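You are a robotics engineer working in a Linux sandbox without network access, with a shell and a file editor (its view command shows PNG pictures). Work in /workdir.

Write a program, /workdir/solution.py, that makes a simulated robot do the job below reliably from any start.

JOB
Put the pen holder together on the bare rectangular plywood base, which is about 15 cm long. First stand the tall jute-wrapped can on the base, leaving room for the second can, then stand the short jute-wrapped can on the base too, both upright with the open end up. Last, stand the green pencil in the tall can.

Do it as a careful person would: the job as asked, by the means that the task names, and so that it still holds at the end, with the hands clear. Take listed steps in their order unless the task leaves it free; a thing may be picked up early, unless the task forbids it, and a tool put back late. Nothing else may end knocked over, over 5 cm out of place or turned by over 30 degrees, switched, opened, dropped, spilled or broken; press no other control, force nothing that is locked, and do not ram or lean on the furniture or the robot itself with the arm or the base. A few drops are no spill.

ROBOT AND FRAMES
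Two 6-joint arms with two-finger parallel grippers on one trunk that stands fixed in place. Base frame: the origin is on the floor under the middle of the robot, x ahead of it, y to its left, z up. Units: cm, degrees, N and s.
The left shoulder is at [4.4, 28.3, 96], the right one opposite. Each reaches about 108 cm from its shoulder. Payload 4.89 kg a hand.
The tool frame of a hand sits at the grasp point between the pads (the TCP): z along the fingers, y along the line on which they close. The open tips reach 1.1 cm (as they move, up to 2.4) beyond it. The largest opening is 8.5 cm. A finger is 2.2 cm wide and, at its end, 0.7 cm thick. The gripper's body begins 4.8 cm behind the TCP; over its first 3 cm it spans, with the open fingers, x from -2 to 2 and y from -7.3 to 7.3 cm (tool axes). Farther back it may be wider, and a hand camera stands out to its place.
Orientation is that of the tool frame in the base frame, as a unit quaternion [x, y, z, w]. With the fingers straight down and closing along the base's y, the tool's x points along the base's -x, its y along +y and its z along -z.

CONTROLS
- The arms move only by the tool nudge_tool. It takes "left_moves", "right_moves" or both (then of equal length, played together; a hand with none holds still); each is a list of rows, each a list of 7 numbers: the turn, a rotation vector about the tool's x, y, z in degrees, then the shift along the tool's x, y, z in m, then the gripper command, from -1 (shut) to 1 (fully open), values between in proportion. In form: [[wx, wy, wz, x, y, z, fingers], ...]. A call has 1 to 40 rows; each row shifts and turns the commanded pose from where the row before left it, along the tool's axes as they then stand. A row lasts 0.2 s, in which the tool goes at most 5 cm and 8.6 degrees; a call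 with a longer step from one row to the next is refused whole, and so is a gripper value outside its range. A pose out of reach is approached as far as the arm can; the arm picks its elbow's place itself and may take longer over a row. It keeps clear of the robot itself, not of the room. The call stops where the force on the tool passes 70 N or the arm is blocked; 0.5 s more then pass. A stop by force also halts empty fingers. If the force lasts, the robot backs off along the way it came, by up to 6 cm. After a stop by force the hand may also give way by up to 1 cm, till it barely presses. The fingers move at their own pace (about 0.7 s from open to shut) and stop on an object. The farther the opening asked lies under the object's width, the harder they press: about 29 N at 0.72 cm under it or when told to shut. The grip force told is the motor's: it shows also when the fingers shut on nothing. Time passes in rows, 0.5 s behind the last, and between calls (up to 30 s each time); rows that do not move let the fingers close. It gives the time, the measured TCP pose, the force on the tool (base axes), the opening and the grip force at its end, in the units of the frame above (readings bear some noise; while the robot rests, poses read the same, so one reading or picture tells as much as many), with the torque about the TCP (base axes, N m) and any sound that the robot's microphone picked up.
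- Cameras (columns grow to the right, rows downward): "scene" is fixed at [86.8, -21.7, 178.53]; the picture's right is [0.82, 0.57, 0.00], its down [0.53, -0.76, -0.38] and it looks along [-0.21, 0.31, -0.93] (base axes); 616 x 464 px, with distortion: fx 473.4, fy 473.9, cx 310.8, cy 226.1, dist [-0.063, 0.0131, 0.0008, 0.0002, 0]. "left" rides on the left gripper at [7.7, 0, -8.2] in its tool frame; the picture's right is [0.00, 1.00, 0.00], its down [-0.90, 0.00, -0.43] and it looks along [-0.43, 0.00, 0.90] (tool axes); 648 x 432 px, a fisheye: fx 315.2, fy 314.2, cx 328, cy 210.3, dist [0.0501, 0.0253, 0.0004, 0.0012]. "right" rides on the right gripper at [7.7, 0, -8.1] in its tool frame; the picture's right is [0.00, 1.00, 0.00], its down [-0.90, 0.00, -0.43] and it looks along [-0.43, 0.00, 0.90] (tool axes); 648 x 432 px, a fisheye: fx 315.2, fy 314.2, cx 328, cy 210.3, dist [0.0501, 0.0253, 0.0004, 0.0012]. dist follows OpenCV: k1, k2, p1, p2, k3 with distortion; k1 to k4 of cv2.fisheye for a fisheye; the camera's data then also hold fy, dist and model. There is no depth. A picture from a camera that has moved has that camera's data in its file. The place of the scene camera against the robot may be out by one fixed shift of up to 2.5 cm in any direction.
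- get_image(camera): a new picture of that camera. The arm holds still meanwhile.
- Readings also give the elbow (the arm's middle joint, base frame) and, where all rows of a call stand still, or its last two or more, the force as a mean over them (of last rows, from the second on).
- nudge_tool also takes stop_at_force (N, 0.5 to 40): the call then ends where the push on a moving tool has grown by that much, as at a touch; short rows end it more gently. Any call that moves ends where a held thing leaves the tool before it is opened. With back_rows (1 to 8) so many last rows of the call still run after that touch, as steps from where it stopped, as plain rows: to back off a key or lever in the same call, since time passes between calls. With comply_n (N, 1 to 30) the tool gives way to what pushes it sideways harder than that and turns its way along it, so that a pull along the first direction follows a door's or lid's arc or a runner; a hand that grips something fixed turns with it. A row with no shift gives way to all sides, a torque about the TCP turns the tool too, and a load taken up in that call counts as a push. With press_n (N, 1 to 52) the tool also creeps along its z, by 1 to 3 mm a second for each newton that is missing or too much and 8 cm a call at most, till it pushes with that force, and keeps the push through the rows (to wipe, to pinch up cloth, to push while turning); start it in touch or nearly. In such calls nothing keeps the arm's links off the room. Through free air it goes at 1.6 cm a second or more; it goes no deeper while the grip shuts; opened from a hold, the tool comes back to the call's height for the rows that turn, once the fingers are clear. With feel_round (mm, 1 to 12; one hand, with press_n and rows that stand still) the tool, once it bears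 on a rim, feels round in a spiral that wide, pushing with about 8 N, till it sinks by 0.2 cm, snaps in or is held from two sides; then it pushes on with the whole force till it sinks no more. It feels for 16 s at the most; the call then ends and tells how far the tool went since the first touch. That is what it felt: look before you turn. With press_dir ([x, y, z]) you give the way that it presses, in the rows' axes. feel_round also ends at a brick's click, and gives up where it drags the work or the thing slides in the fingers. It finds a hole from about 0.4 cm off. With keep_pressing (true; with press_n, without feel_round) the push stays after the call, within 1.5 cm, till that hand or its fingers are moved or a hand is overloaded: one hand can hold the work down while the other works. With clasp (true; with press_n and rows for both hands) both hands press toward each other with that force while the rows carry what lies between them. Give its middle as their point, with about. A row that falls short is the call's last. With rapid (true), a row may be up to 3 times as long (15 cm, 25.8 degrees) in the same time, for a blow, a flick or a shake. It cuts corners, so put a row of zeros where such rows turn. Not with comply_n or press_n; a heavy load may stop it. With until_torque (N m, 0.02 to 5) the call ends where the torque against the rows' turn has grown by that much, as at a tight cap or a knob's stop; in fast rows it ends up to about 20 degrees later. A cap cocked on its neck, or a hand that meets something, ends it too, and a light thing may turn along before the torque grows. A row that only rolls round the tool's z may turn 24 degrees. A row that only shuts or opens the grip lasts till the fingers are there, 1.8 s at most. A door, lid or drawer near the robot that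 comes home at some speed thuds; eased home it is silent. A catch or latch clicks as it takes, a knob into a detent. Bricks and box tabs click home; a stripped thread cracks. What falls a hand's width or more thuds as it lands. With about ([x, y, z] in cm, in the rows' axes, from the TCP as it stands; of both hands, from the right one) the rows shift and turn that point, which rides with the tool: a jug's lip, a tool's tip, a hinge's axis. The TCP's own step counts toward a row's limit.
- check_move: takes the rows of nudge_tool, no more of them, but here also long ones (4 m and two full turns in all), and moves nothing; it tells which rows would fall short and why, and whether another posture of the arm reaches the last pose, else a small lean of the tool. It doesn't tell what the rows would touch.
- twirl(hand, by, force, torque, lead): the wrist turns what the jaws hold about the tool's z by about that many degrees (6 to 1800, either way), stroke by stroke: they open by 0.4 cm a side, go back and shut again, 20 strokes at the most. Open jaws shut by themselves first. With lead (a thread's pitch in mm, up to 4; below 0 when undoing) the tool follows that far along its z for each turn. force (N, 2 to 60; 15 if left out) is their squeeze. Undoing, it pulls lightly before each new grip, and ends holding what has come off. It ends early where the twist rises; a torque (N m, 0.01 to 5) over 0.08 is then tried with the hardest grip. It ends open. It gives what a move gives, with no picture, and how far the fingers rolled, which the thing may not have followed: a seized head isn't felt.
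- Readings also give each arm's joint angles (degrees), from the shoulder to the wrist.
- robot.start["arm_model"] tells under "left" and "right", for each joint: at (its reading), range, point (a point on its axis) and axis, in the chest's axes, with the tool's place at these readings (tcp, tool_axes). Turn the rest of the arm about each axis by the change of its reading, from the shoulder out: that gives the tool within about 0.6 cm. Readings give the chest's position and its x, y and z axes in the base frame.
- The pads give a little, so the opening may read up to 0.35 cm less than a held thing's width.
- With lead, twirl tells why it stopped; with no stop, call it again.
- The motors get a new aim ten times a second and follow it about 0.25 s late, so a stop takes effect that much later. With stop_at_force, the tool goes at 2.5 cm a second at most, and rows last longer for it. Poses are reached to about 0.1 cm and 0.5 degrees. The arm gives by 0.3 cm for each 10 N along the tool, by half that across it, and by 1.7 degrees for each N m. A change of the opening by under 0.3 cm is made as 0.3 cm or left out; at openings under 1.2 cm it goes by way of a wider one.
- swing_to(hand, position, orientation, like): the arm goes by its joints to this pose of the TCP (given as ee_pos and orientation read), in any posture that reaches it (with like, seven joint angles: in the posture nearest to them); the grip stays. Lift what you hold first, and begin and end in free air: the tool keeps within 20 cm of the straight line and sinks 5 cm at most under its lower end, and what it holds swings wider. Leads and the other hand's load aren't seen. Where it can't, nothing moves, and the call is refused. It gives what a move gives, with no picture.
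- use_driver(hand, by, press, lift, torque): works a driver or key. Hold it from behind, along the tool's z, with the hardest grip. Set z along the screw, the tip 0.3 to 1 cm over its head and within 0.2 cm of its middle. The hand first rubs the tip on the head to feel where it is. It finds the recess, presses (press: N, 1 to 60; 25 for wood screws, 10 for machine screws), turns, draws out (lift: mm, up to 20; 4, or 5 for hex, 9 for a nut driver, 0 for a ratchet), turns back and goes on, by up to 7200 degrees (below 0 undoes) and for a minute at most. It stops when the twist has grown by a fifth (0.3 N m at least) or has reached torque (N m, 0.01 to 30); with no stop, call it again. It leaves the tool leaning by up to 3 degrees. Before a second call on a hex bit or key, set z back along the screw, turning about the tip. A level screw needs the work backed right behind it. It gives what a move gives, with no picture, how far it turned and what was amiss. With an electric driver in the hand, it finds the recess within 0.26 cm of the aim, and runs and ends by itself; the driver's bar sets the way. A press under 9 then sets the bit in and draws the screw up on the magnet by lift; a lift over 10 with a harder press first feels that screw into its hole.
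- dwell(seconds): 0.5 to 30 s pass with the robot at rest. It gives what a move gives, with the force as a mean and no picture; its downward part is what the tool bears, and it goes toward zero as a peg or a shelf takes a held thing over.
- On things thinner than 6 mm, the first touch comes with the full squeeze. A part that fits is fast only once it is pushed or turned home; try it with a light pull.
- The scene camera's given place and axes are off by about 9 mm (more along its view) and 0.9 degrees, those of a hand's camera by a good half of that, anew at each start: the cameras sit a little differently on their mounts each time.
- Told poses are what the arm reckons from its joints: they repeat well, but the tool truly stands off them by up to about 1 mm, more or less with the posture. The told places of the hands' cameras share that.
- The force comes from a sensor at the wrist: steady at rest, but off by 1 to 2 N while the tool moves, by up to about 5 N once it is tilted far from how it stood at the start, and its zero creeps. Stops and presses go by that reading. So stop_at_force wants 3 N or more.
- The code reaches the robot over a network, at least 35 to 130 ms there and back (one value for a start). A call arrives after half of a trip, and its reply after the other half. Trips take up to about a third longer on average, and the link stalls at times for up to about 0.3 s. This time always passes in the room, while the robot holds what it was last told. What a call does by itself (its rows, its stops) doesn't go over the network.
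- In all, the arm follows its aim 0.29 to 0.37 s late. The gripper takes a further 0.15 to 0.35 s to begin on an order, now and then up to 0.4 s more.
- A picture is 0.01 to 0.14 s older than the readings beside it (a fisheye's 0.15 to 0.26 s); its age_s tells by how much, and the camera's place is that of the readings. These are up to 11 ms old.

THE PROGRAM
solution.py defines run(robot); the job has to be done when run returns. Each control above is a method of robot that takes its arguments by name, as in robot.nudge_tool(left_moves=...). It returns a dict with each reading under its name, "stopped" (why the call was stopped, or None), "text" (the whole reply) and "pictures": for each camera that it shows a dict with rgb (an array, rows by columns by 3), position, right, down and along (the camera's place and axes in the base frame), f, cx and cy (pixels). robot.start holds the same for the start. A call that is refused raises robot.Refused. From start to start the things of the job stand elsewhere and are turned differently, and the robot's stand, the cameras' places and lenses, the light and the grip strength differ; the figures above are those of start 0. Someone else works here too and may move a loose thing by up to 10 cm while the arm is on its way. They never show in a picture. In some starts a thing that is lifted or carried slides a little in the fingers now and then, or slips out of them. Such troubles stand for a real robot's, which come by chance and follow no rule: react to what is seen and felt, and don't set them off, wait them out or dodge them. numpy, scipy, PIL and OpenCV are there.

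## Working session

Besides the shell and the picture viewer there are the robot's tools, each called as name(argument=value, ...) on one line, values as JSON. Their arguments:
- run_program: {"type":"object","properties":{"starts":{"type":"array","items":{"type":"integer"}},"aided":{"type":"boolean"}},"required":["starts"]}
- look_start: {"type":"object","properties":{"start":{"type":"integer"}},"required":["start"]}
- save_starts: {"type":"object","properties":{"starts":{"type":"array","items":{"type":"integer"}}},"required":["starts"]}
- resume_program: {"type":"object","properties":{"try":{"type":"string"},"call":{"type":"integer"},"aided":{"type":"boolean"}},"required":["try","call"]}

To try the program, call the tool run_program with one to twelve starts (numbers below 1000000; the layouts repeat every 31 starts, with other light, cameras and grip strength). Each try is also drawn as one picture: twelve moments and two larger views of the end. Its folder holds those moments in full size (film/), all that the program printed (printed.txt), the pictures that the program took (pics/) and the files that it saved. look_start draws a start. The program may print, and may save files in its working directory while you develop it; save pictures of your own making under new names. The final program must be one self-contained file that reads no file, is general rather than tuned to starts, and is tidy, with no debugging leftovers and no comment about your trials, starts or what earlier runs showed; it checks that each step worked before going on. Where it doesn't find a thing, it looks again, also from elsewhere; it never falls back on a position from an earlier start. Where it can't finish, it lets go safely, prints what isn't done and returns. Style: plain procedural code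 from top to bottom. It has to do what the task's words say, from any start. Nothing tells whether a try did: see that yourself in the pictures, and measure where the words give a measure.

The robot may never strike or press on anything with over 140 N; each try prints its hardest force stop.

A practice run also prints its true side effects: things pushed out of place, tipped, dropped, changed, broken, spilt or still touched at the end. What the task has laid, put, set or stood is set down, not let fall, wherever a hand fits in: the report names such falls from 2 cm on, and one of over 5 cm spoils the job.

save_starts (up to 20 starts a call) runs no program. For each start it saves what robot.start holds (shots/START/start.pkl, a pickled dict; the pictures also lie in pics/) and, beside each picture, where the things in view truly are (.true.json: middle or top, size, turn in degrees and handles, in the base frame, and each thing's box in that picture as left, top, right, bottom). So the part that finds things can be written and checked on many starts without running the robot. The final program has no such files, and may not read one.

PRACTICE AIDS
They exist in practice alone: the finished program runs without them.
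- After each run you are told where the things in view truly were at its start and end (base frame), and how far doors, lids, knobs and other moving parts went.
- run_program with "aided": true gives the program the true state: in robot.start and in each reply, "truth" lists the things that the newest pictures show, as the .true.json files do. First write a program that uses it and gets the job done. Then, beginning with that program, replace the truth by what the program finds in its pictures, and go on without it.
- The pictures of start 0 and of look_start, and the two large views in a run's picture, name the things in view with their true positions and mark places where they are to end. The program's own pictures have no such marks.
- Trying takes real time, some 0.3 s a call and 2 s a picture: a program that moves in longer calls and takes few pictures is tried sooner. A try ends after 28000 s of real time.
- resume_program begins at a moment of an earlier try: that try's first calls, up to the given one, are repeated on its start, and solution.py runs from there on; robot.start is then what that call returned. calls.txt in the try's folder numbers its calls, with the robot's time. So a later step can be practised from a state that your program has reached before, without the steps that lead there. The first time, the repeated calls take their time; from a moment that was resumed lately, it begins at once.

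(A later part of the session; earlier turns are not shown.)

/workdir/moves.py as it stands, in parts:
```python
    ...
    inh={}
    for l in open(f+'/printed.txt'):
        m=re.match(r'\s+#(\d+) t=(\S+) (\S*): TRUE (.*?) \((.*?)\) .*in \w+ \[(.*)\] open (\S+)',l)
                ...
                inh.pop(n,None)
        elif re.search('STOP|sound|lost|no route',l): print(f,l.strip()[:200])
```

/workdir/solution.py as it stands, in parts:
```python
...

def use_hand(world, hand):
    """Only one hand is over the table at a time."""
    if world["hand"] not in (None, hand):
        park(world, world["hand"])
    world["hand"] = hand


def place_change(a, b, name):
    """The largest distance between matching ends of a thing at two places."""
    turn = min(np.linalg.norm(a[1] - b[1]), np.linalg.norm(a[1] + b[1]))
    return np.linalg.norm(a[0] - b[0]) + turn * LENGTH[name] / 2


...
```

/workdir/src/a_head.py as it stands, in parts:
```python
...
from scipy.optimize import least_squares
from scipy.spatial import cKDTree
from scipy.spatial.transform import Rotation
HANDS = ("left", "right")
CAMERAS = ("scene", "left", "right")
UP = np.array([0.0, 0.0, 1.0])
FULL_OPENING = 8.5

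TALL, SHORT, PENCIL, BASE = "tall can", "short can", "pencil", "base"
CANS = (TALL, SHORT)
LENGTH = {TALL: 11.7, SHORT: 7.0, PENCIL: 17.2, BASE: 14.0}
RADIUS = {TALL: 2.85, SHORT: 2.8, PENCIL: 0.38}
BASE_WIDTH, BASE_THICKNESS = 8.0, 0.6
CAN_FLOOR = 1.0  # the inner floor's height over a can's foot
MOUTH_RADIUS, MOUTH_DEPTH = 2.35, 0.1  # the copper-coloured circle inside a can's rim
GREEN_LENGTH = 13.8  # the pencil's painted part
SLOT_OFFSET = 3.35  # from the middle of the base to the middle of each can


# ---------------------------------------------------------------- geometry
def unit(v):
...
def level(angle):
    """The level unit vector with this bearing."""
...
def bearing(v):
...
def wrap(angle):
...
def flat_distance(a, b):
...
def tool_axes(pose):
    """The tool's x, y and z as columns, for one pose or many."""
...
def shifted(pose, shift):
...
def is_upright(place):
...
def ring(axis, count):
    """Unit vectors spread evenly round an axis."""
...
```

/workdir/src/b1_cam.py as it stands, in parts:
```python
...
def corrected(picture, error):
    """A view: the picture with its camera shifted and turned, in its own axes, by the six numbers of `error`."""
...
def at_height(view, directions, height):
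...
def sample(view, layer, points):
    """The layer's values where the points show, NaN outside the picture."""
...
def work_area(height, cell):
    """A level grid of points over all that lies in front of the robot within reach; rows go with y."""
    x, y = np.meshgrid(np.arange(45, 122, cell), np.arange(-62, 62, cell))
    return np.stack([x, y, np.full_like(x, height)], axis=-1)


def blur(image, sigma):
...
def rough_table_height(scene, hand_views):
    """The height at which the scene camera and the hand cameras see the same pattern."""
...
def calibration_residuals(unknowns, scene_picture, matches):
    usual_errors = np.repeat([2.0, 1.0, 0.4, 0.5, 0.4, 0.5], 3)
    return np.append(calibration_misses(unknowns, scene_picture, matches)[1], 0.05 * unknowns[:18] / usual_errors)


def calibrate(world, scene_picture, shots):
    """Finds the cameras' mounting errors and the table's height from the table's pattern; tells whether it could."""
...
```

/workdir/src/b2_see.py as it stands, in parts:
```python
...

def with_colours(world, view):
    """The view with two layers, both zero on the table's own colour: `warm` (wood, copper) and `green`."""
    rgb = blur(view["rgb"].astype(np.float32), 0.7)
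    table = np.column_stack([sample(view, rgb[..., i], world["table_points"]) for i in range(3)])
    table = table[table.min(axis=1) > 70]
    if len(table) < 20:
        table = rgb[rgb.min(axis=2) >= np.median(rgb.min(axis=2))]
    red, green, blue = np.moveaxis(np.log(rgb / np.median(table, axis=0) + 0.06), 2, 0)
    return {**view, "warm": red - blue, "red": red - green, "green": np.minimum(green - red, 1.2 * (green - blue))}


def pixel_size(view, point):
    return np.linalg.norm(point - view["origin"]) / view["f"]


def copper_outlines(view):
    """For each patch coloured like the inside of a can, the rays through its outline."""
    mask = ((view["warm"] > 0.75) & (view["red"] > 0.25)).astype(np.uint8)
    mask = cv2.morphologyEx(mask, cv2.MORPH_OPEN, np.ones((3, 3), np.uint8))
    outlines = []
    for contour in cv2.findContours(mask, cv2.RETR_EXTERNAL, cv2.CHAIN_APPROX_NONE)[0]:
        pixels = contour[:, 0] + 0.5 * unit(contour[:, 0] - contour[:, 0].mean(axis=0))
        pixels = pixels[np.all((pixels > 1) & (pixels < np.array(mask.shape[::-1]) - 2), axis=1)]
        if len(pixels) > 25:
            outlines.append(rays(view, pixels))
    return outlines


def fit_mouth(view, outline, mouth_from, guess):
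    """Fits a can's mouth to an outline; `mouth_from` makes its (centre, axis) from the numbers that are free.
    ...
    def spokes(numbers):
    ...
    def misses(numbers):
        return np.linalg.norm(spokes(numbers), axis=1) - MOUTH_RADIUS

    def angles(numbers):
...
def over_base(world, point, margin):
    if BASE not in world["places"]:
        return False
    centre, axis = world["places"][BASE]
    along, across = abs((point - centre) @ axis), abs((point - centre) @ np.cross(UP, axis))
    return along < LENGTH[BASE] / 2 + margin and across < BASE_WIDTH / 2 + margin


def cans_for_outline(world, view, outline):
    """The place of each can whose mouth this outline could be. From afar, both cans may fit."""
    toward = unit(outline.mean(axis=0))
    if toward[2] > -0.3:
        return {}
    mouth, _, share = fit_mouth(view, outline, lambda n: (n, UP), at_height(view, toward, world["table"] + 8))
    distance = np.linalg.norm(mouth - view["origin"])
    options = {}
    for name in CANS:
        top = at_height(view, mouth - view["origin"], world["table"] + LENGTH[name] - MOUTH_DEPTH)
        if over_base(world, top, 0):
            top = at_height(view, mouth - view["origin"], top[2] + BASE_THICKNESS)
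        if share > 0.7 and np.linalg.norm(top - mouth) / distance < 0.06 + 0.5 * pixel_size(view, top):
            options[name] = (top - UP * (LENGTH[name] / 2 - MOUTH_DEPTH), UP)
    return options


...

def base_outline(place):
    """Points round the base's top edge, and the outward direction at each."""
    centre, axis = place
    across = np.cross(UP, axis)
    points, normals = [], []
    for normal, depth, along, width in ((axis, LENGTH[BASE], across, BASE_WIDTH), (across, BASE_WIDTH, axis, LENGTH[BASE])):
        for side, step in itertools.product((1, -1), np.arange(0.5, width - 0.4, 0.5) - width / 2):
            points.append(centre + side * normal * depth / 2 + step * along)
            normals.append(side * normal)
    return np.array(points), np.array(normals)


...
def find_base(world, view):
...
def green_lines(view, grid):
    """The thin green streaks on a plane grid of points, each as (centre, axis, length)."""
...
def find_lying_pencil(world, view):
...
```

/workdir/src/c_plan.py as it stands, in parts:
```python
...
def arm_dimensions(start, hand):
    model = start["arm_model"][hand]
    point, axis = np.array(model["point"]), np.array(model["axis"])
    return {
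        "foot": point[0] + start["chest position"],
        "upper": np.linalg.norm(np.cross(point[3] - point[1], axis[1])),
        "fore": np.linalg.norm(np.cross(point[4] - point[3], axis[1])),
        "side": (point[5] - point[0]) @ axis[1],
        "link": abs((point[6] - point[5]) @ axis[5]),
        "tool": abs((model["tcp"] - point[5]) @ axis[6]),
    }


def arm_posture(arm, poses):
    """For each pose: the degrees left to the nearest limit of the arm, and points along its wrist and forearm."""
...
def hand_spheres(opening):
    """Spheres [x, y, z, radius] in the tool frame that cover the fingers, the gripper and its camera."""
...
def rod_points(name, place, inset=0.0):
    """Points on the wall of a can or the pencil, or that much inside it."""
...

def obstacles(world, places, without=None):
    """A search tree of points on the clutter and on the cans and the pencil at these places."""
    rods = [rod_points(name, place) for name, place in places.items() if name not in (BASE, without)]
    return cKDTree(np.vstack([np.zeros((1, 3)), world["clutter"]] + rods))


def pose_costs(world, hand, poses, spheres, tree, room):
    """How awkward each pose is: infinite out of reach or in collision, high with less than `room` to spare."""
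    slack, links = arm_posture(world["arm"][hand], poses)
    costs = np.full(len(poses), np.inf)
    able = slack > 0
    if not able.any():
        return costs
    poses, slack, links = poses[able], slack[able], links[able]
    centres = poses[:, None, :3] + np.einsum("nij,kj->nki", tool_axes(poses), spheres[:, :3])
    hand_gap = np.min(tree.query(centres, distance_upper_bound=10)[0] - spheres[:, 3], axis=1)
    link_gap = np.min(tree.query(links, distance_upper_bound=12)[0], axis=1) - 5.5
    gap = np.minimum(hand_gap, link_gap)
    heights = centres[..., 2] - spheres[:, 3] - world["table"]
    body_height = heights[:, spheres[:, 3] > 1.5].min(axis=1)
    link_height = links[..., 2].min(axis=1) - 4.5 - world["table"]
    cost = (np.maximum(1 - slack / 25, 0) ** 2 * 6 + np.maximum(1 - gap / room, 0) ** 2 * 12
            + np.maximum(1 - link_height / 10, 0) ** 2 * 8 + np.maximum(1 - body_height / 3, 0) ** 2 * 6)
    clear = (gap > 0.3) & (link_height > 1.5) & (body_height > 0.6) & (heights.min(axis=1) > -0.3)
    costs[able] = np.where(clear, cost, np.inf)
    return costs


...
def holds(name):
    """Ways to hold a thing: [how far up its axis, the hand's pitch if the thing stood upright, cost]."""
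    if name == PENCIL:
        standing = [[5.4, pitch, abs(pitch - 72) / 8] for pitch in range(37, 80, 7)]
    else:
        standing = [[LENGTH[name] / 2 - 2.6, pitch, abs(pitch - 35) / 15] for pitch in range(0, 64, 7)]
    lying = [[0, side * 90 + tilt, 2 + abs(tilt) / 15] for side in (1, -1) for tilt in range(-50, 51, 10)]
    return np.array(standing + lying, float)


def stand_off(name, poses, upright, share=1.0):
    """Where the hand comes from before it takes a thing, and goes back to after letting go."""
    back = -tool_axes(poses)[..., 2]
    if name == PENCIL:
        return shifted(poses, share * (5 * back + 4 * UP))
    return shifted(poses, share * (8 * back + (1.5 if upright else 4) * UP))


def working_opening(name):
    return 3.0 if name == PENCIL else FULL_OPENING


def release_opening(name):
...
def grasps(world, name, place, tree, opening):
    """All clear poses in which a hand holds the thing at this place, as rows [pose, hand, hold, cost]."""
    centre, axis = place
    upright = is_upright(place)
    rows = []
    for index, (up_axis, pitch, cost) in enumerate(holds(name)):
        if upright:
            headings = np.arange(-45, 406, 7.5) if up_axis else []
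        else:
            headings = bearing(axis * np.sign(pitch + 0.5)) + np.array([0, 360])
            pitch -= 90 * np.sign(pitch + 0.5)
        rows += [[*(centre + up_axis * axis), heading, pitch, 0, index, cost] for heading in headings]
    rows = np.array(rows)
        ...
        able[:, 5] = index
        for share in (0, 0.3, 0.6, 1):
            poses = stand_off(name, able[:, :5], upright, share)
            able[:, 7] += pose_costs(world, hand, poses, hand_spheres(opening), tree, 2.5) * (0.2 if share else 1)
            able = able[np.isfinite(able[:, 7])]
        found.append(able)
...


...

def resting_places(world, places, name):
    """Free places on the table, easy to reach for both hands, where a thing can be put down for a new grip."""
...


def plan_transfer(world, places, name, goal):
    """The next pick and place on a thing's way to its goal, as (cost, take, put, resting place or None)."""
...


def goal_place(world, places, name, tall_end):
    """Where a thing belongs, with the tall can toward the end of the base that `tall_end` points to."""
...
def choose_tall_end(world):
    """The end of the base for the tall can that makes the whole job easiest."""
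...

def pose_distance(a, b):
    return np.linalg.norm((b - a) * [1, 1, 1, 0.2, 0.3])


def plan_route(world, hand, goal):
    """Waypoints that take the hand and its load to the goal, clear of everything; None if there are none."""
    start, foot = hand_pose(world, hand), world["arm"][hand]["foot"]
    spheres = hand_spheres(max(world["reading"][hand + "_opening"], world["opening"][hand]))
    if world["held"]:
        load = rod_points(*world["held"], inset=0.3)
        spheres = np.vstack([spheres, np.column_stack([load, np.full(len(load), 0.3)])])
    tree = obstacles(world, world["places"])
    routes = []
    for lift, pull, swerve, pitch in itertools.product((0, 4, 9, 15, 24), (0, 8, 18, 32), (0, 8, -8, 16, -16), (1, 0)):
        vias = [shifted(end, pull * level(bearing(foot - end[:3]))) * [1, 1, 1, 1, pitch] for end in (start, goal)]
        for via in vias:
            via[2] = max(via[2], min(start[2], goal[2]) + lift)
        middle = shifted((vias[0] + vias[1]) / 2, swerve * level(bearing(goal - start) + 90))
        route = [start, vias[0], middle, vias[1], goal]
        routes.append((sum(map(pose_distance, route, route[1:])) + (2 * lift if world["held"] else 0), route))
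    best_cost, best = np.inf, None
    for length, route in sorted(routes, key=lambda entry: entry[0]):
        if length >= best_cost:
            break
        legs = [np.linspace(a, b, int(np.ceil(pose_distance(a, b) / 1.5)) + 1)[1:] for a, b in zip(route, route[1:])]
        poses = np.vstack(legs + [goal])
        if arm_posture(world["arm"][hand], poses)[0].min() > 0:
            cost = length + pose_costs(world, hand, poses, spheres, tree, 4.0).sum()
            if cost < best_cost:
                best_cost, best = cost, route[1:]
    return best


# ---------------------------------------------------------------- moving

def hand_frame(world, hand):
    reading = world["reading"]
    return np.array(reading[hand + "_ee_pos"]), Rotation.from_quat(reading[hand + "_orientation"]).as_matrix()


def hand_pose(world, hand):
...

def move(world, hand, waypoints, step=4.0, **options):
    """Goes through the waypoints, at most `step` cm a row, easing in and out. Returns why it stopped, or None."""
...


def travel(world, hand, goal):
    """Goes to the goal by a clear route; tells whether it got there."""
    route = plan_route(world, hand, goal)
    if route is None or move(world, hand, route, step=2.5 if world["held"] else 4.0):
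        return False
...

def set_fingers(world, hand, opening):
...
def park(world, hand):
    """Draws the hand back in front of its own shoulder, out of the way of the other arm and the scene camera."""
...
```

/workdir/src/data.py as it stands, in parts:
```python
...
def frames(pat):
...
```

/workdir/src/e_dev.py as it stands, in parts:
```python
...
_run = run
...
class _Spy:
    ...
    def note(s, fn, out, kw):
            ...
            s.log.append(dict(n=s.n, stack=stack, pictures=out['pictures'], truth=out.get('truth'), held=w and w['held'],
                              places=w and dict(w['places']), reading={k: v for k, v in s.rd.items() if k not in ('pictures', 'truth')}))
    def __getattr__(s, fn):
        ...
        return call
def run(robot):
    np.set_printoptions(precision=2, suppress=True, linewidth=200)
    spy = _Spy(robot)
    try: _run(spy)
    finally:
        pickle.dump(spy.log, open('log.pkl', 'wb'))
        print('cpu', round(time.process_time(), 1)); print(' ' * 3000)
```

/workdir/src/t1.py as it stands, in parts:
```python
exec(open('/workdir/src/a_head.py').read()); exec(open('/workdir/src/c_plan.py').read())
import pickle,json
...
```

```bash
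cd /workdir/src; python - <<'E'
s=open('b2_see.py').read()
a=s.index("def with_colours"); b=s.index("def pixel_size")
s=s[:a]+'''def make_view(world, camera, picture):
    """The calibrated view, with colour layers that are zero on the table's own colour."""
    view = corrected(picture, world["error"][camera])
    rgb = blur(view["rgb"].astype(np.float32), 0.7)
    table = np.column_stack([sample(view, rgb[..., i], world["table_points"]) for i in range(3)])
    table = table[table.min(axis=1) > 70]
    if len(table) < 20:
        table = rgb[rgb.min(axis=2) >= np.median(rgb.min(axis=2))]
    red, green, blue = np.moveaxis(np.log(rgb / np.median(table, axis=0) + 0.06), 2, 0)
    return {**view, "light": green, "warm": red - blue, "red": red - green,
            "green": np.minimum(green - red, 1.2 * (green - blue))}


'''+s[b:]
s=s.replace("contour[:, 0] + 0.5 * unit","contour[:, 0] + 1.2 * unit")
s=s.replace('''        return np.linalg.norm(spokes(numbers), axis=1) - MOUTH_RADIUS
''','''        slant = np.arccos(np.clip(-outline @ mouth_from(numbers)[1], 0.3, 1))
        return np.linalg.norm(spokes(numbers), axis=1) - MOUTH_RADIUS + RIM_COVER * np.tan(slant)
''')
a=s.index("def cans_for_outline"); b=s.index("def base_outline")
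s=s[:a]+'''def is_wrapped(view, place):
    """Whether the wall of a can that stands here has the colour of jute."""
    facing = level(bearing(view["origin"] - place[0]) + np.arange(-45, 46, 15))
    wall = place[0] + RADIUS[SHORT] * facing + np.arange(-2, 2.1, 0.5)[:, None, None] * UP
    return np.mean(sample(view, view["red"], wall) > 0.05) > 0.3


def standing_cans(world, view, outline):
    """The place of each can whose mouth this outline could be. From afar, both cans may fit."""
    toward = unit(outline.mean(axis=0))
    if toward[2] > -0.3 or view["origin"][2] < world["table"] + LENGTH[TALL] + 2:
        return {}
    mouth, _, share = fit_mouth(view, outline, lambda n: (n, UP), at_height(view, toward, world["table"] + 8))
    known, new = {}, {}
    for name in CANS:
        top = at_height(view, mouth - view["origin"], world["table"] + LENGTH[name] - MOUTH_DEPTH)
        if over_base(world, top, 0):
            top = at_height(view, mouth - view["origin"], top[2] + BASE_THICKNESS)
        place = (top - UP * (LENGTH[name] / 2 - MOUTH_DEPTH), UP)
        size_error = np.linalg.norm(top - mouth) / np.linalg.norm(top - view["origin"])
        if size_error > 0.07 + 0.15 * pixel_size(view, top):
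            continue
        change = flat_distance(top, world["places"][name][0]) if name in world["places"] else np.inf
        if share > 0.75 and change < 1.5:
            known[name] = place
        elif share > 0.4 and change < 0.6:
            known[name] = world["places"][name]
        elif share > 0.75 and top[0] < FAR_LIMIT and is_wrapped(view, place):
            new[name] = place
    return known or new


def points_at(view, outline, point):
    return np.linalg.norm(np.cross(point - view["origin"], unit(outline.mean(axis=0)))) < 4


def find_cans(world, view):
    outlines, held = copper_outlines(view), world["held"] and world["held"][0]
    if held in CANS:
        centre, axis = held_place(world)
        outlines = [outline for outline in outlines if not points_at(view, outline, centre + axis * LENGTH[held] / 2)]
    found = {}
    for options in sorted((standing_cans(world, view, outline) for outline in outlines), key=len):
        options = {name: place for name, place in options.items() if name not in found and name != held}
        if len(options) == 1:
            found.update(options)
    return found


def find_fallen_can(world, view, name):
    """A can that lies on its side with its mouth toward the camera."""
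    height = world["table"] + RADIUS[name]
    for outline in copper_outlines(view):
        toward = unit(outline.mean(axis=0))
        if toward[2] > -0.2 or len(outline) < 80 or standing_cans(world, view, outline):
            continue
        guesses = [[*at_height(view, toward, height)[:2], bearing(-toward) + turn] for turn in (-50, 0, 50)]
        fits = [fit_mouth(view, outline, lambda n: (np.append(n[:2], height), level(n[2])), guess) for guess in guesses]
        mouth, axis, share = max(fits, key=lambda fit: fit[2])
        if share > 0.85:
            return mouth - axis * LENGTH[name] / 2, axis
    return None


'''+s[b:]
s+='''def find_standing_pencil(world, views):
    """The pencil's place in the tall can, if two of the views show it sticking out in the same way."""
    floor = world["places"][TALL][0] + UP * (CAN_FLOOR - LENGTH[TALL] / 2)
    offsets = np.vstack([radius * ring(UP, count) for radius, count in ((0, 1), (0.7, 12), (1.4, 24), (2.1, 36))])
    feet, mouths = floor + offsets[::3, None], floor + UP * (LENGTH[TALL] - CAN_FLOOR) + offsets[None]
    axes = unit(mouths - feet)
    shaft = mouths[..., None, :] + np.linspace(0.3, 3.3, 12)[:, None] * axes[..., None, :]
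    shares = [np.mean(sample(view, view["green"], shaft) > 0.06, axis=-1) for view in views]
    second_best = np.sort(shares, axis=0)[-2]
    i, j = np.unravel_index(second_best.argmax(), second_best.shape)
    return (feet[i, 0] + axes[i, j] * LENGTH[PENCIL] / 2, axes[i, j]) if second_best[i, j] > 0.5 else None


def map_clutter(world, views):
    """Points on and over the table that no view shows as bare table, the things of the job left out."""
    points = np.vstack([work_area(world["table"] + height, 0.8).reshape(-1, 3) for height in np.arange(0.4, 9, 1.0)])
    points = points[beyond_table(world, points) < 0]
    bare, shown = np.zeros(len(points), bool), np.zeros(len(points))
    for view in views:
        light, warm, red = (sample(view, view[layer], points) for layer in ("light", "warm", "red"))
        coloured = (np.abs(warm) > 0.3) | (np.abs(red) > 0.2)
        bare |= (light > -0.7) & ~coloured
        shown += coloured
    points = points[~bare & (shown >= 3)]
    for name, (centre, axis) in world["places"].items():
        if name == BASE:
            points = points[~over_base(world, points, 1.5)]
        else:
            along = np.clip((points - centre) @ axis, -LENGTH[name] / 2, LENGTH[name] / 2)
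            points = points[flat_distance(points, centre + along[:, None] * axis) > RADIUS[name] + 1.5]
    return points


'''
s=s.replace("return along < LENGTH[BASE] / 2 + margin and across < BASE_WIDTH / 2 + margin",'''return (along < LENGTH[BASE] / 2 + margin) & (across < BASE_WIDTH / 2 + margin)


def beyond_table(world, points):
    """How far points lie outside the part of the table top that has been seen; below zero inside it."""
    edges = ConvexHull(world["table_points"][:, :2]).equations
    return np.max(points[..., :2] @ edges[:, :2].T + edges[:, 2], axis=-1)''')
open('b2_see.py','w').write(s)

s=open('a_head.py').read()
s=s.replace("import cKDTree","import ConvexHull, cKDTree").replace("FULL_OPENING = 8.5\n","FULL_OPENING = 8.5\nFAR_LIMIT = 122  # nothing farther ahead can be reached\n")
s=s.replace("2.35, 0.1  # the copper-coloured circle inside a can's rim\n","2.37, 0.1  # the copper-coloured circle inside a can's rim\nRIM_COVER = 0.1  # how much of that circle's radius the rim hides when seen at 45 degrees\n")
s=s.replace("SLOT_OFFSET = 3.35  # from the middle of the base to the middle of each can\n","SLOT_OFFSET = 3.35  # from the middle of the base to the middle of each can\nCARRY_HEIGHT = 2.0  # of a carried can's foot over the table\n")
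open('a_head.py','w').write(s)
s=open('b1_cam.py').read()
s=s.replace("np.arange(45, 122, cell)","np.arange(45, FAR_LIMIT, cell)").replace("[2.0, 1.0, 0.4, 0.5, 0.4, 0.5]","[2.0, 1.0, 0.6, 0.6, 0.6, 0.6]")
open('b1_cam.py','w').write(s)

s=open('c_plan.py').read()
a=s.index("def stand_off"); b=s.index("def working_opening")
s=s[:a]+'''def stand_off(poses, height):
    """The pose that much higher on the line along which the hand comes to a thing and leaves it."""
    return shifted(poses, height * (UP - 0.7 * tool_axes(poses)[..., 2] * [1, 1, 0]))


'''+s[b:]
s=s.replace('''        for share in (0, 0.3, 0.6, 1):
            poses = stand_off(name, able[:, :5], upright, share)
            able[:, 7] += pose_costs(world, hand, poses, hand_spheres(opening), tree, 2.5) * (0.2 if share else 1)
''','''        for height, width, weight in ((0, opening, 1), (2.5, opening, 0.2), (5, opening, 0.2), (9, FULL_OPENING, 0.2)):
            poses = stand_off(able[:, :5], height)
            able[:, 7] += weight * pose_costs(world, hand, poses, hand_spheres(width), tree, 2.5)
''')
s=s.replace("[[5.4, pitch,","[[5.0, pitch,").replace("LENGTH[name] / 2 - 2.6","LENGTH[name] / 2 - 2.7")
a=s.index("def obstacles"); b=s.index("def pose_costs")
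s=s[:a]+'''def arm_points(world, hand):
    """Points on the outside of a hand, its wrist and its forearm, as they stand now."""
    position, axes = hand_frame(world, hand)
    spheres = hand_spheres(FULL_OPENING)
    links = arm_posture(world["arm"][hand], hand_pose(world, hand)[None])[1][0]
    centres = np.vstack([position + spheres[:, :3] @ axes.T, links])
    radii = np.append(spheres[:, 3], np.full(len(links), 5.5)) + 2
    return (centres[:, None] + radii[:, None, None] * np.vstack([np.eye(3), -np.eye(3)])).reshape(-1, 3)


def obstacles(world, places, without=None, arm=None):
    """A search tree of points on the clutter, on the cans and the pencil at these places, and on an arm."""
    parts = [rod_points(name, place) for name, place in places.items() if name not in (BASE, without)]
    parts += [arm_points(world, arm)] if arm else []
    return cKDTree(np.vstack(parts + [world["clutter"]]))


'''+s[b:]
a=s.index("def resting_places"); b=s.index("def plan_transfer")
s=s[:a]+'''def ground_plan(world, places, without):
    """A search tree, in x and y, of all that a thing could come down on: clutter, the other things, the base's edge."""
    points = np.vstack([obstacles(world, places, without).data, base_outline(places[BASE])[0]])
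    return cKDTree(points[:, :2])


def resting_places(world, places, name):
    """Free places on the table, easy to reach for both hands, where a thing can be put down for a new grip."""
    taken = ground_plan(world, places, name)
    spots = world["table_points"][beyond_table(world, world["table_points"]) < -8]
    spots = spots[flat_distance(spots, places[BASE][0]) > LENGTH[BASE] / 2]
    if name in CANS and is_upright(places[name]):
        options = [(spot + UP * LENGTH[name] / 2, UP) for spot in spots]
    else:
        options = [(spot + UP * RADIUS[name], level(turn)) for spot in spots for turn in (100.0, 180.0, 260.0)]
    costs = []
    for place in options:
        room = taken.query(rod_points(name, place)[:, :2])[0].min()
        reach = max(flat_distance(place[0], world["arm"][hand]["foot"]) for hand in HANDS)
        costs.append(reach - 3 * min(room, 8) if room > 2 else np.inf)
    return [options[i] for i in np.argsort(costs)[:12] if np.isfinite(costs[i])]


'''+s[b:]
a=s.index("def pose_distance"); b=s.index("# ---------------------------------------------------------------- moving")
s=s[:a]+'''def pose_distance(a, b):
    return np.linalg.norm((b - a) * [1, 1, 1, 0.2, 0.3], axis=-1)


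def plan_route(world, hand, goal):
    """Closely spaced poses that take the hand and its load to the goal, clear of everything; None if there are none."""
    start, foot = hand_pose(world, hand), world["arm"][hand]["foot"]
    spheres = hand_spheres(max(world["reading"][hand + "_opening"], world["opening"][hand]))
    loaded = is_loaded(world, hand)
    if loaded:
        load = rod_points(*world["held"], inset=0.3)
        spheres = np.vstack([spheres, np.column_stack([load, np.full(len(load), 0.3)])])
    tree = obstacles(world, world["places"], arm=other_hand(hand))
    routes = []
    for lift, pull, swerve, pitch in itertools.product((0, 4, 9, 15, 24), (0, 8, 18, 32), (0, 8, -8, 16, -16), (1, 0)):
        vias = [shifted(end, pull * level(bearing(foot - end[:3]))) * [1, 1, 1, 1, pitch] for end in (start, goal)]
        for via in vias:
            via[2] = max(via[2], min(start[2], goal[2]) + lift)
        middle = shifted((vias[0] + vias[1]) / 2, swerve * level(bearing(goal - start) + 90))
        route = [start, vias[0], middle, vias[1], goal]
        routes.append((sum(map(pose_distance, route, route[1:])) + 10 * lift * loaded, route))
    best_cost, best = np.inf, None
    for length, route in sorted(routes, key=lambda entry: entry[0]):
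        if length >= best_cost:
            break
        legs = [np.linspace(a, b, int(np.ceil(pose_distance(a, b) / 1.5)) + 1)[1:] for a, b in zip(route, route[1:])]
        poses = np.vstack(legs + [goal])
        if arm_posture(world["arm"][hand], poses)[0].min() > 0:
            cost = length + 0.5 * pose_costs(world, hand, poses, spheres, tree, 4.0).sum()
            cost += 3 * loaded * np.maximum(beyond_table(world, poses) + 3, 0).sum()
            if cost < best_cost:
                best_cost, best = cost, poses
    return best


def viewing_poses(world, hand, point, distance, pitches):
    """Poses in which the hand's camera looks at the point from this distance, and their costs."""
    poses = np.array([[*point, heading, pitch] for heading in range(-45, 406, 15) for pitch in pitches], float)
    mount, along = world["arm"][hand]["camera"]
    poses[:, :3] -= tool_axes(poses) @ (mount + distance * along)
    tree = obstacles(world, world["places"], arm=other_hand(hand))
    costs = pose_costs(world, hand, poses, hand_spheres(FULL_OPENING), tree, 6.0)
    costs[poses[:, 2] < world["table"] + 12] = np.inf
    return poses, costs + 0.1 * pose_distance(hand_pose(world, hand), poses)


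'''+s[b:]
s=s.replace('''    point, axis = np.array(model["point"]), np.array(model["axis"])
    return {
''','''    point, axis = np.array(model["point"]), np.array(model["axis"])
    picture, axes = start["pictures"][hand], Rotation.from_quat(start[hand + "_orientation"]).as_matrix()
    return {
        "camera": ((picture["position"] - start[hand + "_ee_pos"]) @ axes, picture["along"] @ axes),
''')
s=s.replace('''def hand_frame(world, hand):''','''def other_hand(hand):
    return HANDS[1 - HANDS.index(hand)]


def is_loaded(world, hand):
    return world["held"] is not None and world["hand"] == hand


def hand_frame(world, hand):''')
s=s.replace('''def move(world''','''def held_place(world):
    position, axes = hand_frame(world, world["hand"])
    centre, axis = world["held"][1]
    return position + axes @ centre, axes @ axis


def move(world''')
s=s.replace('''route, step=2.5 if world["held"] else 4.0)''','route)')
s+='''def use_hand(world, hand):
    """Only one hand works over the table at a time."""
    park(world, other_hand(hand))
    world["hand"] = hand


def lower_to_touch(world, hand, pose, margin):
    """Goes down slowly through the pose, at most `margin` beyond it; tells whether it felt a touch."""
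    return bool(move(world, hand, [shifted(pose, -margin * UP)], step=0.12, stop_at_force=3.5))


'''
open('c_plan.py','w').write(s)
E
cat > d_job.py <<'E'
# ---------------------------------------------------------------- looking

def take_picture(world, camera):
    return world["robot"].get_image(camera=camera)["pictures"][camera]


def settle(world):
    """Lets the arm come to rest, so that pictures and readings agree."""
    world["reading"] = world["robot"].dwell(seconds=0.5)


def place_change(name, a, b):
    """About how far any part of a thing has moved between two places."""
    turn = min(np.linalg.norm(a[1] - b[1]), np.linalg.norm(a[1] + b[1]))
    return np.linalg.norm(a[0] - b[0]) + turn * LENGTH[name] / 2


def note_place(world, view, name, place):
    """Takes over a place that differs from the known one by more than this view could be wrong."""
    known = world["places"].get(name)
    doubt = pixel_size(view, place[0]) * (4 if name == PENCIL else 2.5)
    if known is None or place_change(name, known, place) > doubt:
        world["places"][name] = place


def note_things(world, view):
    """Updates the places of the things that the view shows, and returns their names."""
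    found = {BASE: find_base(world, view)}
    if found[BASE]:
        note_place(world, view, BASE, found[BASE])
    found.update(find_cans(world, view))
    if not (world["held"] and world["held"][0] == PENCIL):
        found[PENCIL] = find_lying_pencil(world, view)
    seen = {name for name, place in found.items() if place}
    for name in seen:
        note_place(world, view, name, found[name])
    return seen


def look(world, *cameras):
    """Takes new pictures and returns the names of the things found in them."""
    settle(world)
    seen = set()
    for camera in cameras:
        world["views"][camera] = make_view(world, camera, take_picture(world, camera))
        seen |= note_things(world, world["views"][camera])
    return seen


def survey(world, ahead):
    """Looks over the table from several sides, calibrates the cameras and finds the things; tells whether it could."""
    scene_picture = take_picture(world, "scene")
    world["error"] = dict.fromkeys(CAMERAS, np.zeros(6))
    shots = []
    for hand, side in (("right", -1), ("left", 1)):
        move(world, hand, [[ahead - 10, 28 * side, world["robot"].start[hand + "_ee_pos"][2], 180 - 15 * side, -20]])
        settle(world)
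        shots.append((hand, take_picture(world, hand)))
    world["table"] = rough_table_height(corrected(scene_picture, np.zeros(6)),
                                        [corrected(picture, np.zeros(6)) for _, picture in shots])
    for hand, side in (("right", -1), ("left", 1)):
        use_hand(world, hand)
        for height, turn, pitch in ((28, 55, -5), (24, 135, 48)):
            travel(world, hand, np.array([ahead, 13 * side, world["table"] + height, 180 + turn * side, pitch]))
            settle(world)
            shots.append((hand, take_picture(world, hand)))
    if not calibrate(world, scene_picture, shots):
        return False
    views = [make_view(world, camera, picture) for camera, picture in [("scene", scene_picture)] + shots]
    for view in views:
        note_things(world, view)
    world["clutter"] = map_clutter(world, views)
    return True


def search(world, name):
    """Looks for a thing where it was last seen, from several sides, and then all over the table."""
    stops = [((x, y), 30, None) for x, y in ((78, 22), (100, 18), (72, 0), (100, -18), (78, -25))]
    if name in world["places"]:
        last = world["places"][name][0][:2]
        stops = [(last, 28, None)] + [(last, 28, side) for side in (0, 90, 180, 270)] + stops
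    for (x, y), distance, side in stops:
        hand = world["hand"]
        if flat_distance(np.array([x, y]), world["arm"][hand]["foot"]) > 95 or side is not None:
            hand = "left" if y > 0 else "right"
        use_hand(world, hand)
        poses, costs = viewing_poses(world, hand, (x, y, world["table"] + 3), distance, (-20, -5, 10, 25, 40, 55, 70))
        sight = tool_axes(poses) @ world["arm"][hand]["camera"][1]
        costs += 40 * np.linalg.norm(sight - (-UP if side is None else unit(level(side) - UP)), axis=1)
        if np.isfinite(costs.min()):
            travel(world, hand, poses[costs.argmin()])
        if name in look(world, "scene", hand):
            return True
        fallen = name in CANS and find_fallen_can(world, world["views"][hand], name)
        if fallen:
            world["places"][name] = fallen
            return True
    return False


# ---------------------------------------------------------------- picking and placing

def is_holding(world, name):
    return abs(world["reading"][world["hand"] + "_opening"] - 2 * RADIUS[name]) < (0.35 if name == PENCIL else 0.6)


def let_go(world, name):
    """Opens the fingers and draws the hand back."""
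    hand = world["hand"]
    if world["held"]:
        world["places"][name], world["held"] = held_place(world), None
    set_fingers(world, hand, release_opening(name))
    move(world, hand, [stand_off(hand_pose(world, hand), 9)], step=1.5)
    set_fingers(world, hand, FULL_OPENING)


def is_still_there(world, name, place):
    hand = world["hand"]
    if name in look(world, hand):
        return place_change(name, place, world["places"][name]) < (0.7 if name == PENCIL else 0.35)
    view = world["views"][hand]
    if name == PENCIL:
        shaft = place[0] + np.linspace(-6, 6, 25)[:, None, None] * place[1] + 0.2 * ring(place[1], 4)
        return np.mean(np.any(sample(view, view["green"], shaft) > 0.1, axis=1)) > 0.8
    if is_upright(place):
        return False
    return any(points_at(view, outline, place[0] + place[1] * LENGTH[name] / 2) for outline in copper_outlines(view))


def reach_for(world, name, pose):
    """Brings the open hand round the thing in stages. Backs off if a look on the way shows it elsewhere."""
    hand, place = world["hand"], world["places"][name]
    if not travel(world, hand, stand_off(pose, 9)) or not is_still_there(world, name, place):
        return False
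    world["opening"][hand] = working_opening(name)
    for height in (4.0, 1.3) if name == PENCIL else (5.0, 0.0):
        stopped = move(world, hand, [stand_off(pose, height)], step=0.5, stop_at_force=6)
        if stopped or not is_still_there(world, name, place):
            move(world, hand, [stand_off(pose, 9)])
            set_fingers(world, hand, FULL_OPENING)
            return False
    return True


def grip(world, name, pose):
    """Closes the fingers on the thing and lifts it a little; tells whether they hold it."""
    hand = world["hand"]
    if name == PENCIL:
        lower_to_touch(world, hand, pose, 0.8)
        move(world, hand, [shifted(hand_pose(world, hand), 0.18 * UP)], step=0.5)
    set_fingers(world, hand, 0.0)
    if not is_holding(world, name):
        let_go(world, name)
        return False
    centre, axis = world["places"].pop(name)
    position, axes = hand_frame(world, hand)
    centre, axis = (centre - position) @ axes * [1, 0, 1], unit(axis @ axes * [1, 0, 1])
    world["held"] = (name, (centre, -axis if name == PENCIL and axis[0] < 0 else axis))
    move(world, hand, [shifted(hand_pose(world, hand), CARRY_HEIGHT * UP)], step=1.2)
    return True


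def pick(world, name):
    """Plans the thing's next move and picks it up. Returns the pose and resting place planned for it, or None."""
    places = world["places"]
    for _ in range(6):
        _, take, put, rest = plan_transfer(world, places, name, goal_place(world, places, name, world["tall_end"]))
        if take is None:
            return None
        use_hand(world, HANDS[int(take[5])])
        if reach_for(world, name, take[:5]):
            return (put[:5], rest) if grip(world, name, take[:5]) else None
        if name not in look(world, "scene", world["hand"]):
            return None
    return None


def check_held_can(world):
    """Looks round and measures how the can sits in the fingers; tells whether it is still in them."""
    hand, (name, (centre, axis)) = world["hand"], world["held"]
    look(world, hand)
    view, (position, axes) = world["views"][hand], hand_frame(world, hand)
    to_mouth = axis * (LENGTH[name] / 2 - MOUTH_DEPTH)
    expected = position + axes @ (centre + to_mouth)
    for outline in copper_outlines(view):
        if len(outline) > 150 and points_at(view, outline, expected):
            mouth, _, share = fit_mouth(view, outline, lambda n: (n, axes @ axis), expected)
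            if share > 0.5 and np.linalg.norm(mouth - expected) < 5:
                world["held"] = (name, ((mouth - position) @ axes - to_mouth, axis))
    return is_holding(world, name)


def pose_for(world, place, planned):
    """The pose, with the planned heading, in which the hand has its load at this place."""
    centre, axis = world["held"][1]
    pose = np.array(planned)
    if is_upright(place):
        pose[4] = np.degrees(np.arctan2(axis[0], -axis[2]))
    pose[:3] = place[0] - tool_axes(pose) @ centre
    return pose


def load_height(world):
    """The height of the load's lowest point over the table."""
    return rod_points(world["held"][0], held_place(world))[:, 2].min() - world["table"]


def room_below(world):
    """How far the load is, seen from above, from anything but flat ground."""
    name = world["held"][0]
    return ground_plan(world, world["places"], name).query(rod_points(name, held_place(world))[:, :2])[0].min()


def set_down(world):
    """Lowers the load until it bears on what is under it, and lets go."""
    hand = world["hand"]
    pose = shifted(hand_pose(world, hand), -load_height(world) * UP)
    if load_height(world) < 3 or not move(world, hand, [shifted(pose, 2.2 * UP)], step=0.4, stop_at_force=4):
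        lower_to_touch(world, hand, pose, 0.8)
    let_go(world, world["held"][0])


def carry_can(world, planned, rest):
    """Carries the can low over the table to its place, in short legs with a look after each, and sets it down."""
    hand, (name, first_hold) = world["hand"], world["held"]
    route = []
    for _ in range(40):
        if not check_held_can(world):
            let_go(world, name)
            return
        if place_change(name, first_hold, world["held"][1]) > 1.2 and room_below(world) > 1.5:
            break
        if load_height(world) < CARRY_HEIGHT - 0.4:
            move(world, hand, [shifted(hand_pose(world, hand), (CARRY_HEIGHT - load_height(world)) * UP)], step=1.2)
        goal = rest or goal_place(world, world["places"], name, world["tall_end"])
        above = shifted(pose_for(world, goal, planned), (CARRY_HEIGHT - (0 if rest else BASE_THICKNESS)) * UP)
        if pose_distance(hand_pose(world, hand), above) < 0.25:
            break
        if len(route) == 0 or pose_distance(route[-1], above) > 0.3:
            route = plan_route(world, hand, above)
            if route is None:
                break
        count = int(np.clip(room_below(world), 3, 12) / 1.4)
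        move(world, hand, route[:count], step=2)
        route = route[count:]
    set_down(world)


def watch_pencil(world):
    """Measures how the pencil sits in the fingers with the other hand's camera; tells whether it could."""
    hand, watcher = world["hand"], other_hand(world["hand"])
    position, axes = hand_frame(world, hand)
    centre, axis = held_place(world)
    poses, costs = viewing_poses(world, watcher, centre - 7 * axis, 34, (-45, -30, 80))
    costs += 40 * (1 - np.abs(tool_axes(poses) @ world["arm"][watcher]["camera"][1] @ axes[:, 1]))
    along, across = np.meshgrid(np.arange(-13, 4, 0.15), np.arange(-9, 9, 0.15))
    plane = centre + along[..., None] * axis + across[..., None] * np.cross(axes[:, 1], axis)
    for index in np.argsort(costs)[:4]:
        if not np.isfinite(costs[index]) or not travel(world, watcher, poses[index]):
            continue
        look(world, watcher)
        for middle, direction, length in green_lines(world["views"][watcher], plane):
            direction = direction * np.sign(direction @ axis)
            if length > 6 and np.linalg.norm(np.cross(position - middle, direction)) < 4:
                middle = middle + direction * (GREEN_LENGTH - length) / 2
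                world["held"] = (PENCIL, ((middle - position) @ axes, direction @ axes))
                return True
    return False


def carry_pencil(world, planned, rest):
    """Lays the pencil down at its resting place, or lowers it into the tall can until it stands on the floor."""
    hand, places = world["hand"], world["places"]
    if rest:
        travel(world, hand, shifted(pose_for(world, rest, planned), CARRY_HEIGHT * UP))
    else:
        for attempt in range(5):
            goal = goal_place(world, places, PENCIL, world["tall_end"])
            above = shifted(pose_for(world, goal, planned), (LENGTH[TALL] - CAN_FLOOR + 3) * UP)
            if attempt and pose_distance(hand_pose(world, hand), above) < 0.8:
                break
            travel(world, hand, above)
            if not is_holding(world, PENCIL):
                break
            watch_pencil(world)
    if is_holding(world, PENCIL):
        set_down(world)
    else:
        let_go(world, PENCIL)


# ---------------------------------------------------------------- the job

def is_done(world, name, tolerance):
    places = world["places"]
    if name not in places or not is_upright(places[name]):
        return False
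    if name == PENCIL:
        return flat_distance(places[PENCIL][0], places[TALL][0]) < MOUTH_RADIUS
    return flat_distance(places[name][0], goal_place(world, places, name, world["tall_end"])[0]) < tolerance


def locate(world, name):
    """Makes sure of a thing's place with new pictures; tells whether it was found."""
    if name == PENCIL and is_done(world, PENCIL, None):
        look(world, *CAMERAS)
        standing = find_standing_pencil(world, [world["views"][camera] for camera in CAMERAS])
        if standing:
            world["places"][PENCIL] = standing
            return True
    return name in look(world, "scene", world["hand"]) or search(world, name)


def do_step(world, name):
    """Brings a thing to where it belongs, again if need be; tells whether it was seen there."""
    for attempt in range(8):
        if not locate(world, name):
            return False
        if is_done(world, name, 0.45 + 0.05 * attempt):
            return True
        plan = pick(world, name)
        if plan is None:
            search(world, name)
        elif name == PENCIL:
            carry_pencil(world, *plan)
        else:
            carry_can(world, *plan)
    return False


def do_job(world):
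    """Returns what is not done, or None."""
    if not (survey(world, 81) or survey(world, 76)):
        return "nothing is done: the table could not be measured"
    for name in (BASE, TALL, SHORT, PENCIL):
        if name not in world["places"] and not search(world, name):
            return f"nothing is done: the {name} was not found"
    world["tall_end"] = choose_tall_end(world)
    for name in (TALL, SHORT, PENCIL):
        if not do_step(world, name):
            return f"the {name} is not in its place"
    return None


def run(robot):
    world = {
        "robot": robot, "reading": robot.start, "hand": None, "held": None, "places": {}, "views": {},
        "arm": {hand: arm_dimensions(robot.start, hand) for hand in HANDS}, "clutter": np.zeros((0, 3)),
        "heading": dict.fromkeys(HANDS, 180.0), "opening": dict.fromkeys(HANDS, FULL_OPENING),
    }
    problem = do_job(world)
    for hand in (other_hand(world["hand"]), world["hand"]):
        park(world, hand)
    print(problem or "Done: both cans stand on the base and the pencil stands in the tall can.")
E
python - <<'E'
s=open('/workdir/src/c_plan.py').read()
s=s.replace("            cost += 3 * loaded * np.maximum(beyond_table(world, poses) + 3, 0).sum()\n","            if loaded:\n                cost += 3 * np.maximum(beyond_table(world, poses) + 3, 0).sum()\n")
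open('/workdir/src/c_plan.py','w').write(s)
s=open('/workdir/src/e_dev.py').read()
s=s.replace("places=w and dict(w['places']),","places=w and dict(w['places']), hand=h, cal=w and 'table_points' in w and {k: w[k] for k in ('table', 'error', 'table_points', 'clutter')},")
s=s.replace("def run(robot):",'''def _fmt(x):
    if isinstance(x, (tuple, list)): return '(' + ' '.join(map(_fmt, x)) + ')'
    return f'{x:.2f}' if isinstance(x, float) else str(x)
def _trace(fn, only=None):
    f = globals()[fn]
    def g(world, *a, **k):
        r = f(world, *a, **k)
        if only is None or only(r):
            extra = ''
            if fn == 'look':
                for n in sorted(r):
                    t = world['robot'].last.get(n)
                    if t and flat_distance(np.array(t[0]), world['places'][n][0]) > 0.3: extra += f" ERR {n} {world['places'][n][0] - t[0]}"
                r0 = sorted(r)
            if fn in ('watch_pencil', 'check_held_can', 'grip') and world['held']: extra = _fmt(world['held'][1])
            if fn == 'survey': extra = f"table {world['table']:.2f} {len(world.get('table_points', []))} clutter {len(world['clutter'])} " + _fmt(list(world['places'].items()))
            print(f"#{world['robot'].n} {fn}", _fmt([x for x in a if not isinstance(x, dict)]) if fn not in ('plan_transfer', 'find_standing_pencil') else '', '->', _fmt(r), extra)
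        return r
    globals()[fn] = g
for _f in 'look survey search reach_for grip plan_transfer check_held_can watch_pencil do_step let_go lower_to_touch find_standing_pencil'.split(): _trace(_f)
_trace('travel', lambda r: not r); _trace('plan_route', lambda r: r is None)
def run(robot):''')
s=s.replace("; print(' ' * 3000)","")
s=s.replace("    try: _run(spy)\n","    import contextlib\n    try:\n        with open('trace.txt', 'w') as f, contextlib.redirect_stdout(f): _run(spy)\n")
open('/workdir/src/e_dev.py','w').write(s)
E
sed -i "s#/printed.txt#/trace.txt#; s/'STOP|sound|lost|no route'/'STOP|sound|ERR|travel .*False|plan_route|search|(grip|do_step|watch_pencil|check_held_can|lower_to_touch) .*False|^the|^nothing'/" ../moves.py
cat > ../build.sh <<'E'
cd /workdir/src; cat a_head.py b1_cam.py b2_see.py c_plan.py d_job.py "$@" > ../solution.py
E
sh ../build.sh e_dev.py
cat > t7.py <<'E'
for f in 'a_head b1_cam b2_see c_plan d_job data'.split(): exec(open(f'/workdir/src/{f}.py').read())
import collections
C=collections.defaultdict(list); N=collections.Counter(); cur=None
for name,w,e,c,v,T in frames(sys.argv[1]):
    if e['n']==0 and c!='scene': continue
    if name!=cur: cur=name; world=dict(w,places={})
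    world.update(held=e['held'],reading=e['reading'],hand=min(HANDS,key=lambda h:e['reading'][h+'_opening']))
    if e['held']: world['places'].pop(e['held'][0],None)
    v=make_view(world,c,e['pictures'][c])
    F={BASE:find_base(world,v),**find_cans(world,v),PENCIL:None if e['held'] and e['held'][0]==PENCIL else find_lying_pencil(world,v)}
    k=(c=='scene',e['stack'].split('<')[-1],bool(e['held'])); N[k]+=1
    for n,p in F.items():
        if p:
            note_place(world,v,n,p)
            d=flat_distance(p[0],np.array(T[n]['centre'])); a=0 if n in CANS else abs(wrap(2*(bearing(p[1])-T[n]['yaw']))/2)
            C[k,n].append((d,a))
            if d>.6 or a>2.5: print(name,e['n'],c,e['stack'][-20:],n,p[0]-T[n]['centre'],round(a,1))
for k in sorted(N):
    print(k,N[k],' | '.join(f"{n[:5]} {len(C[k,n])} {np.median(C[k,n],0)[0]:.2f} {np.max(C[k,n],0)[0]:.2f}" for n in (BASE,TALL,SHORT,PENCIL) if C[k,n]))
E
time python t7.py '00[34]_*'
```

```text
003_start0 5 right look<survey pencil [ 0.35  0.55 -0.2 ] 0.3
003_start0 11 right look<survey pencil [ 0.36  0.51 -0.2 ] 0.3
003_start1 0 scene  pencil [-0.65  0.   -0.15] 0.2
003_start1 2 scene look<survey pencil [-0.65  0.   -0.15] 0.2
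003_start1 24 left look<pick pencil [-0.73  0.01 -0.15] 0.2
003_start1 29 left look<put_down pencil [-0.8  -0.03 -0.15] 0.3
003_start1 75 scene look<search pencil [-0.76  0.11 -0.15] 0.0
003_start14 55 right look<put_down pencil [-0.39  0.66 -0.11] 0.1
003_start14 64 right look<put_down pencil [-0.33  0.65 -0.11] 0.1
003_start16 35 scene look<put_down base [-37.05   3.49   0.26] 45.5
003_start16 69 right look<pick pencil [ 0.61  0.54 -0.06] 0.3
003_start9 5 right look<survey pencil [-0.22  0.57 -0.22] 0.2
003_start9 68 left look<pick pencil [-0.44  0.76 -0.22] 0.2
004_start10 11 right look<survey pencil [-0.6  -0.09 -0.12] 0.5
004_start10 43 right look<put_down pencil [-0.9  -0.16 -0.12] 0.0
004_start15 67 right look<pick pencil [0.31 0.74 0.01] 0.1
004_start17 15 left look<survey pencil [-0.01 -0.7  -0.  ] 0.2
004_start17 54 scene look<put_down pencil [-0.   -0.62 -0.  ] 0.1
004_start17 66 left look<put_down base [0.74 0.02 0.32] 0.5
004_start4 15 left look<survey pencil [-0.   -0.62  0.02] 0.2
004_start4 18 left look<survey pencil [-0.07 -0.61  0.02] 0.1
004_start4 21 left look<survey pencil [-0.09 -0.64  0.02] 0.1
004_start4 25 left look<pick pencil [-0.05 -0.7   0.02] 0.1
004_start4 34 left look<put_down pencil [-0.15 -0.73  0.02] 0.1
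004_start4 43 left look<put_down pencil [-0.1  -0.63  0.02] 0.0
004_start4 60 right look<put_down pencil [-0.05 -0.68  0.02] 0.0
004_start5 21 left look<survey pencil [-0.34 -0.61 -0.02] 0.1
004_start6 47 right look<pick pencil [-0.77  0.06  0.04] 0.6
004_start6 52 right look<put_down pencil [-0.68  0.09  0.04] 0.2
004_start7 11 right look<survey pencil [-0.52  0.36 -0.05] 0.4
004_start7 67 right look<put_down pencil [-0.52  0.42 -0.05] 0.3
004_start7 71 left look<pick pencil [-0.51  0.43 -0.05] 0.3
004_start8 30 left look<put_down pencil [ 0.08 -0.65 -0.24] 0.5
(False, 'pick', False) 63 base 28 0.10 0.48 | tall  20 0.12 0.18 | short 26 0.09 0.23 | penci 28 0.21 0.88
(False, 'put_down', False) 55 base 42 0.07 0.74 | tall  52 0.12 0.27 | short 41 0.09 0.32 | penci 13 0.50 0.92
(False, 'put_down', True) 110 base 14 0.06 0.56 | tall  15 0.12 0.27 | short 6 0.14 0.19 | penci 17 0.31 0.80
(False, 'survey', False) 108 base 81 0.11 0.26 | tall  70 0.12 0.24 | short 78 0.13 0.35 | penci 82 0.47 0.70
(True, '', False) 18 base 9 0.18 0.40 | tall  2 0.13 0.15 | short 2 0.22 0.27 | penci 17 0.52 0.65
(True, 'look', False) 18 base 15 0.10 0.29 | tall  17 0.09 0.25 | short 18 0.09 0.22
(True, 'put_down', True) 110 base 75 0.12 37.22 | tall  69 0.11 0.26 | short 63 0.13 0.26 | penci 53 0.49 0.62
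(True, 'search', False) 4 base 4 0.09 0.17 | tall  4 0.10 0.13 | short 4 0.10 0.14 | penci 4 0.50 0.77
(True, 'survey', False) 18 base 11 0.15 0.30 | tall  2 0.12 0.14 | short 2 0.22 0.27 | penci 17 0.50 0.65
real	1m13.745s
user	1m11.150s
sys	0m2.967s
```

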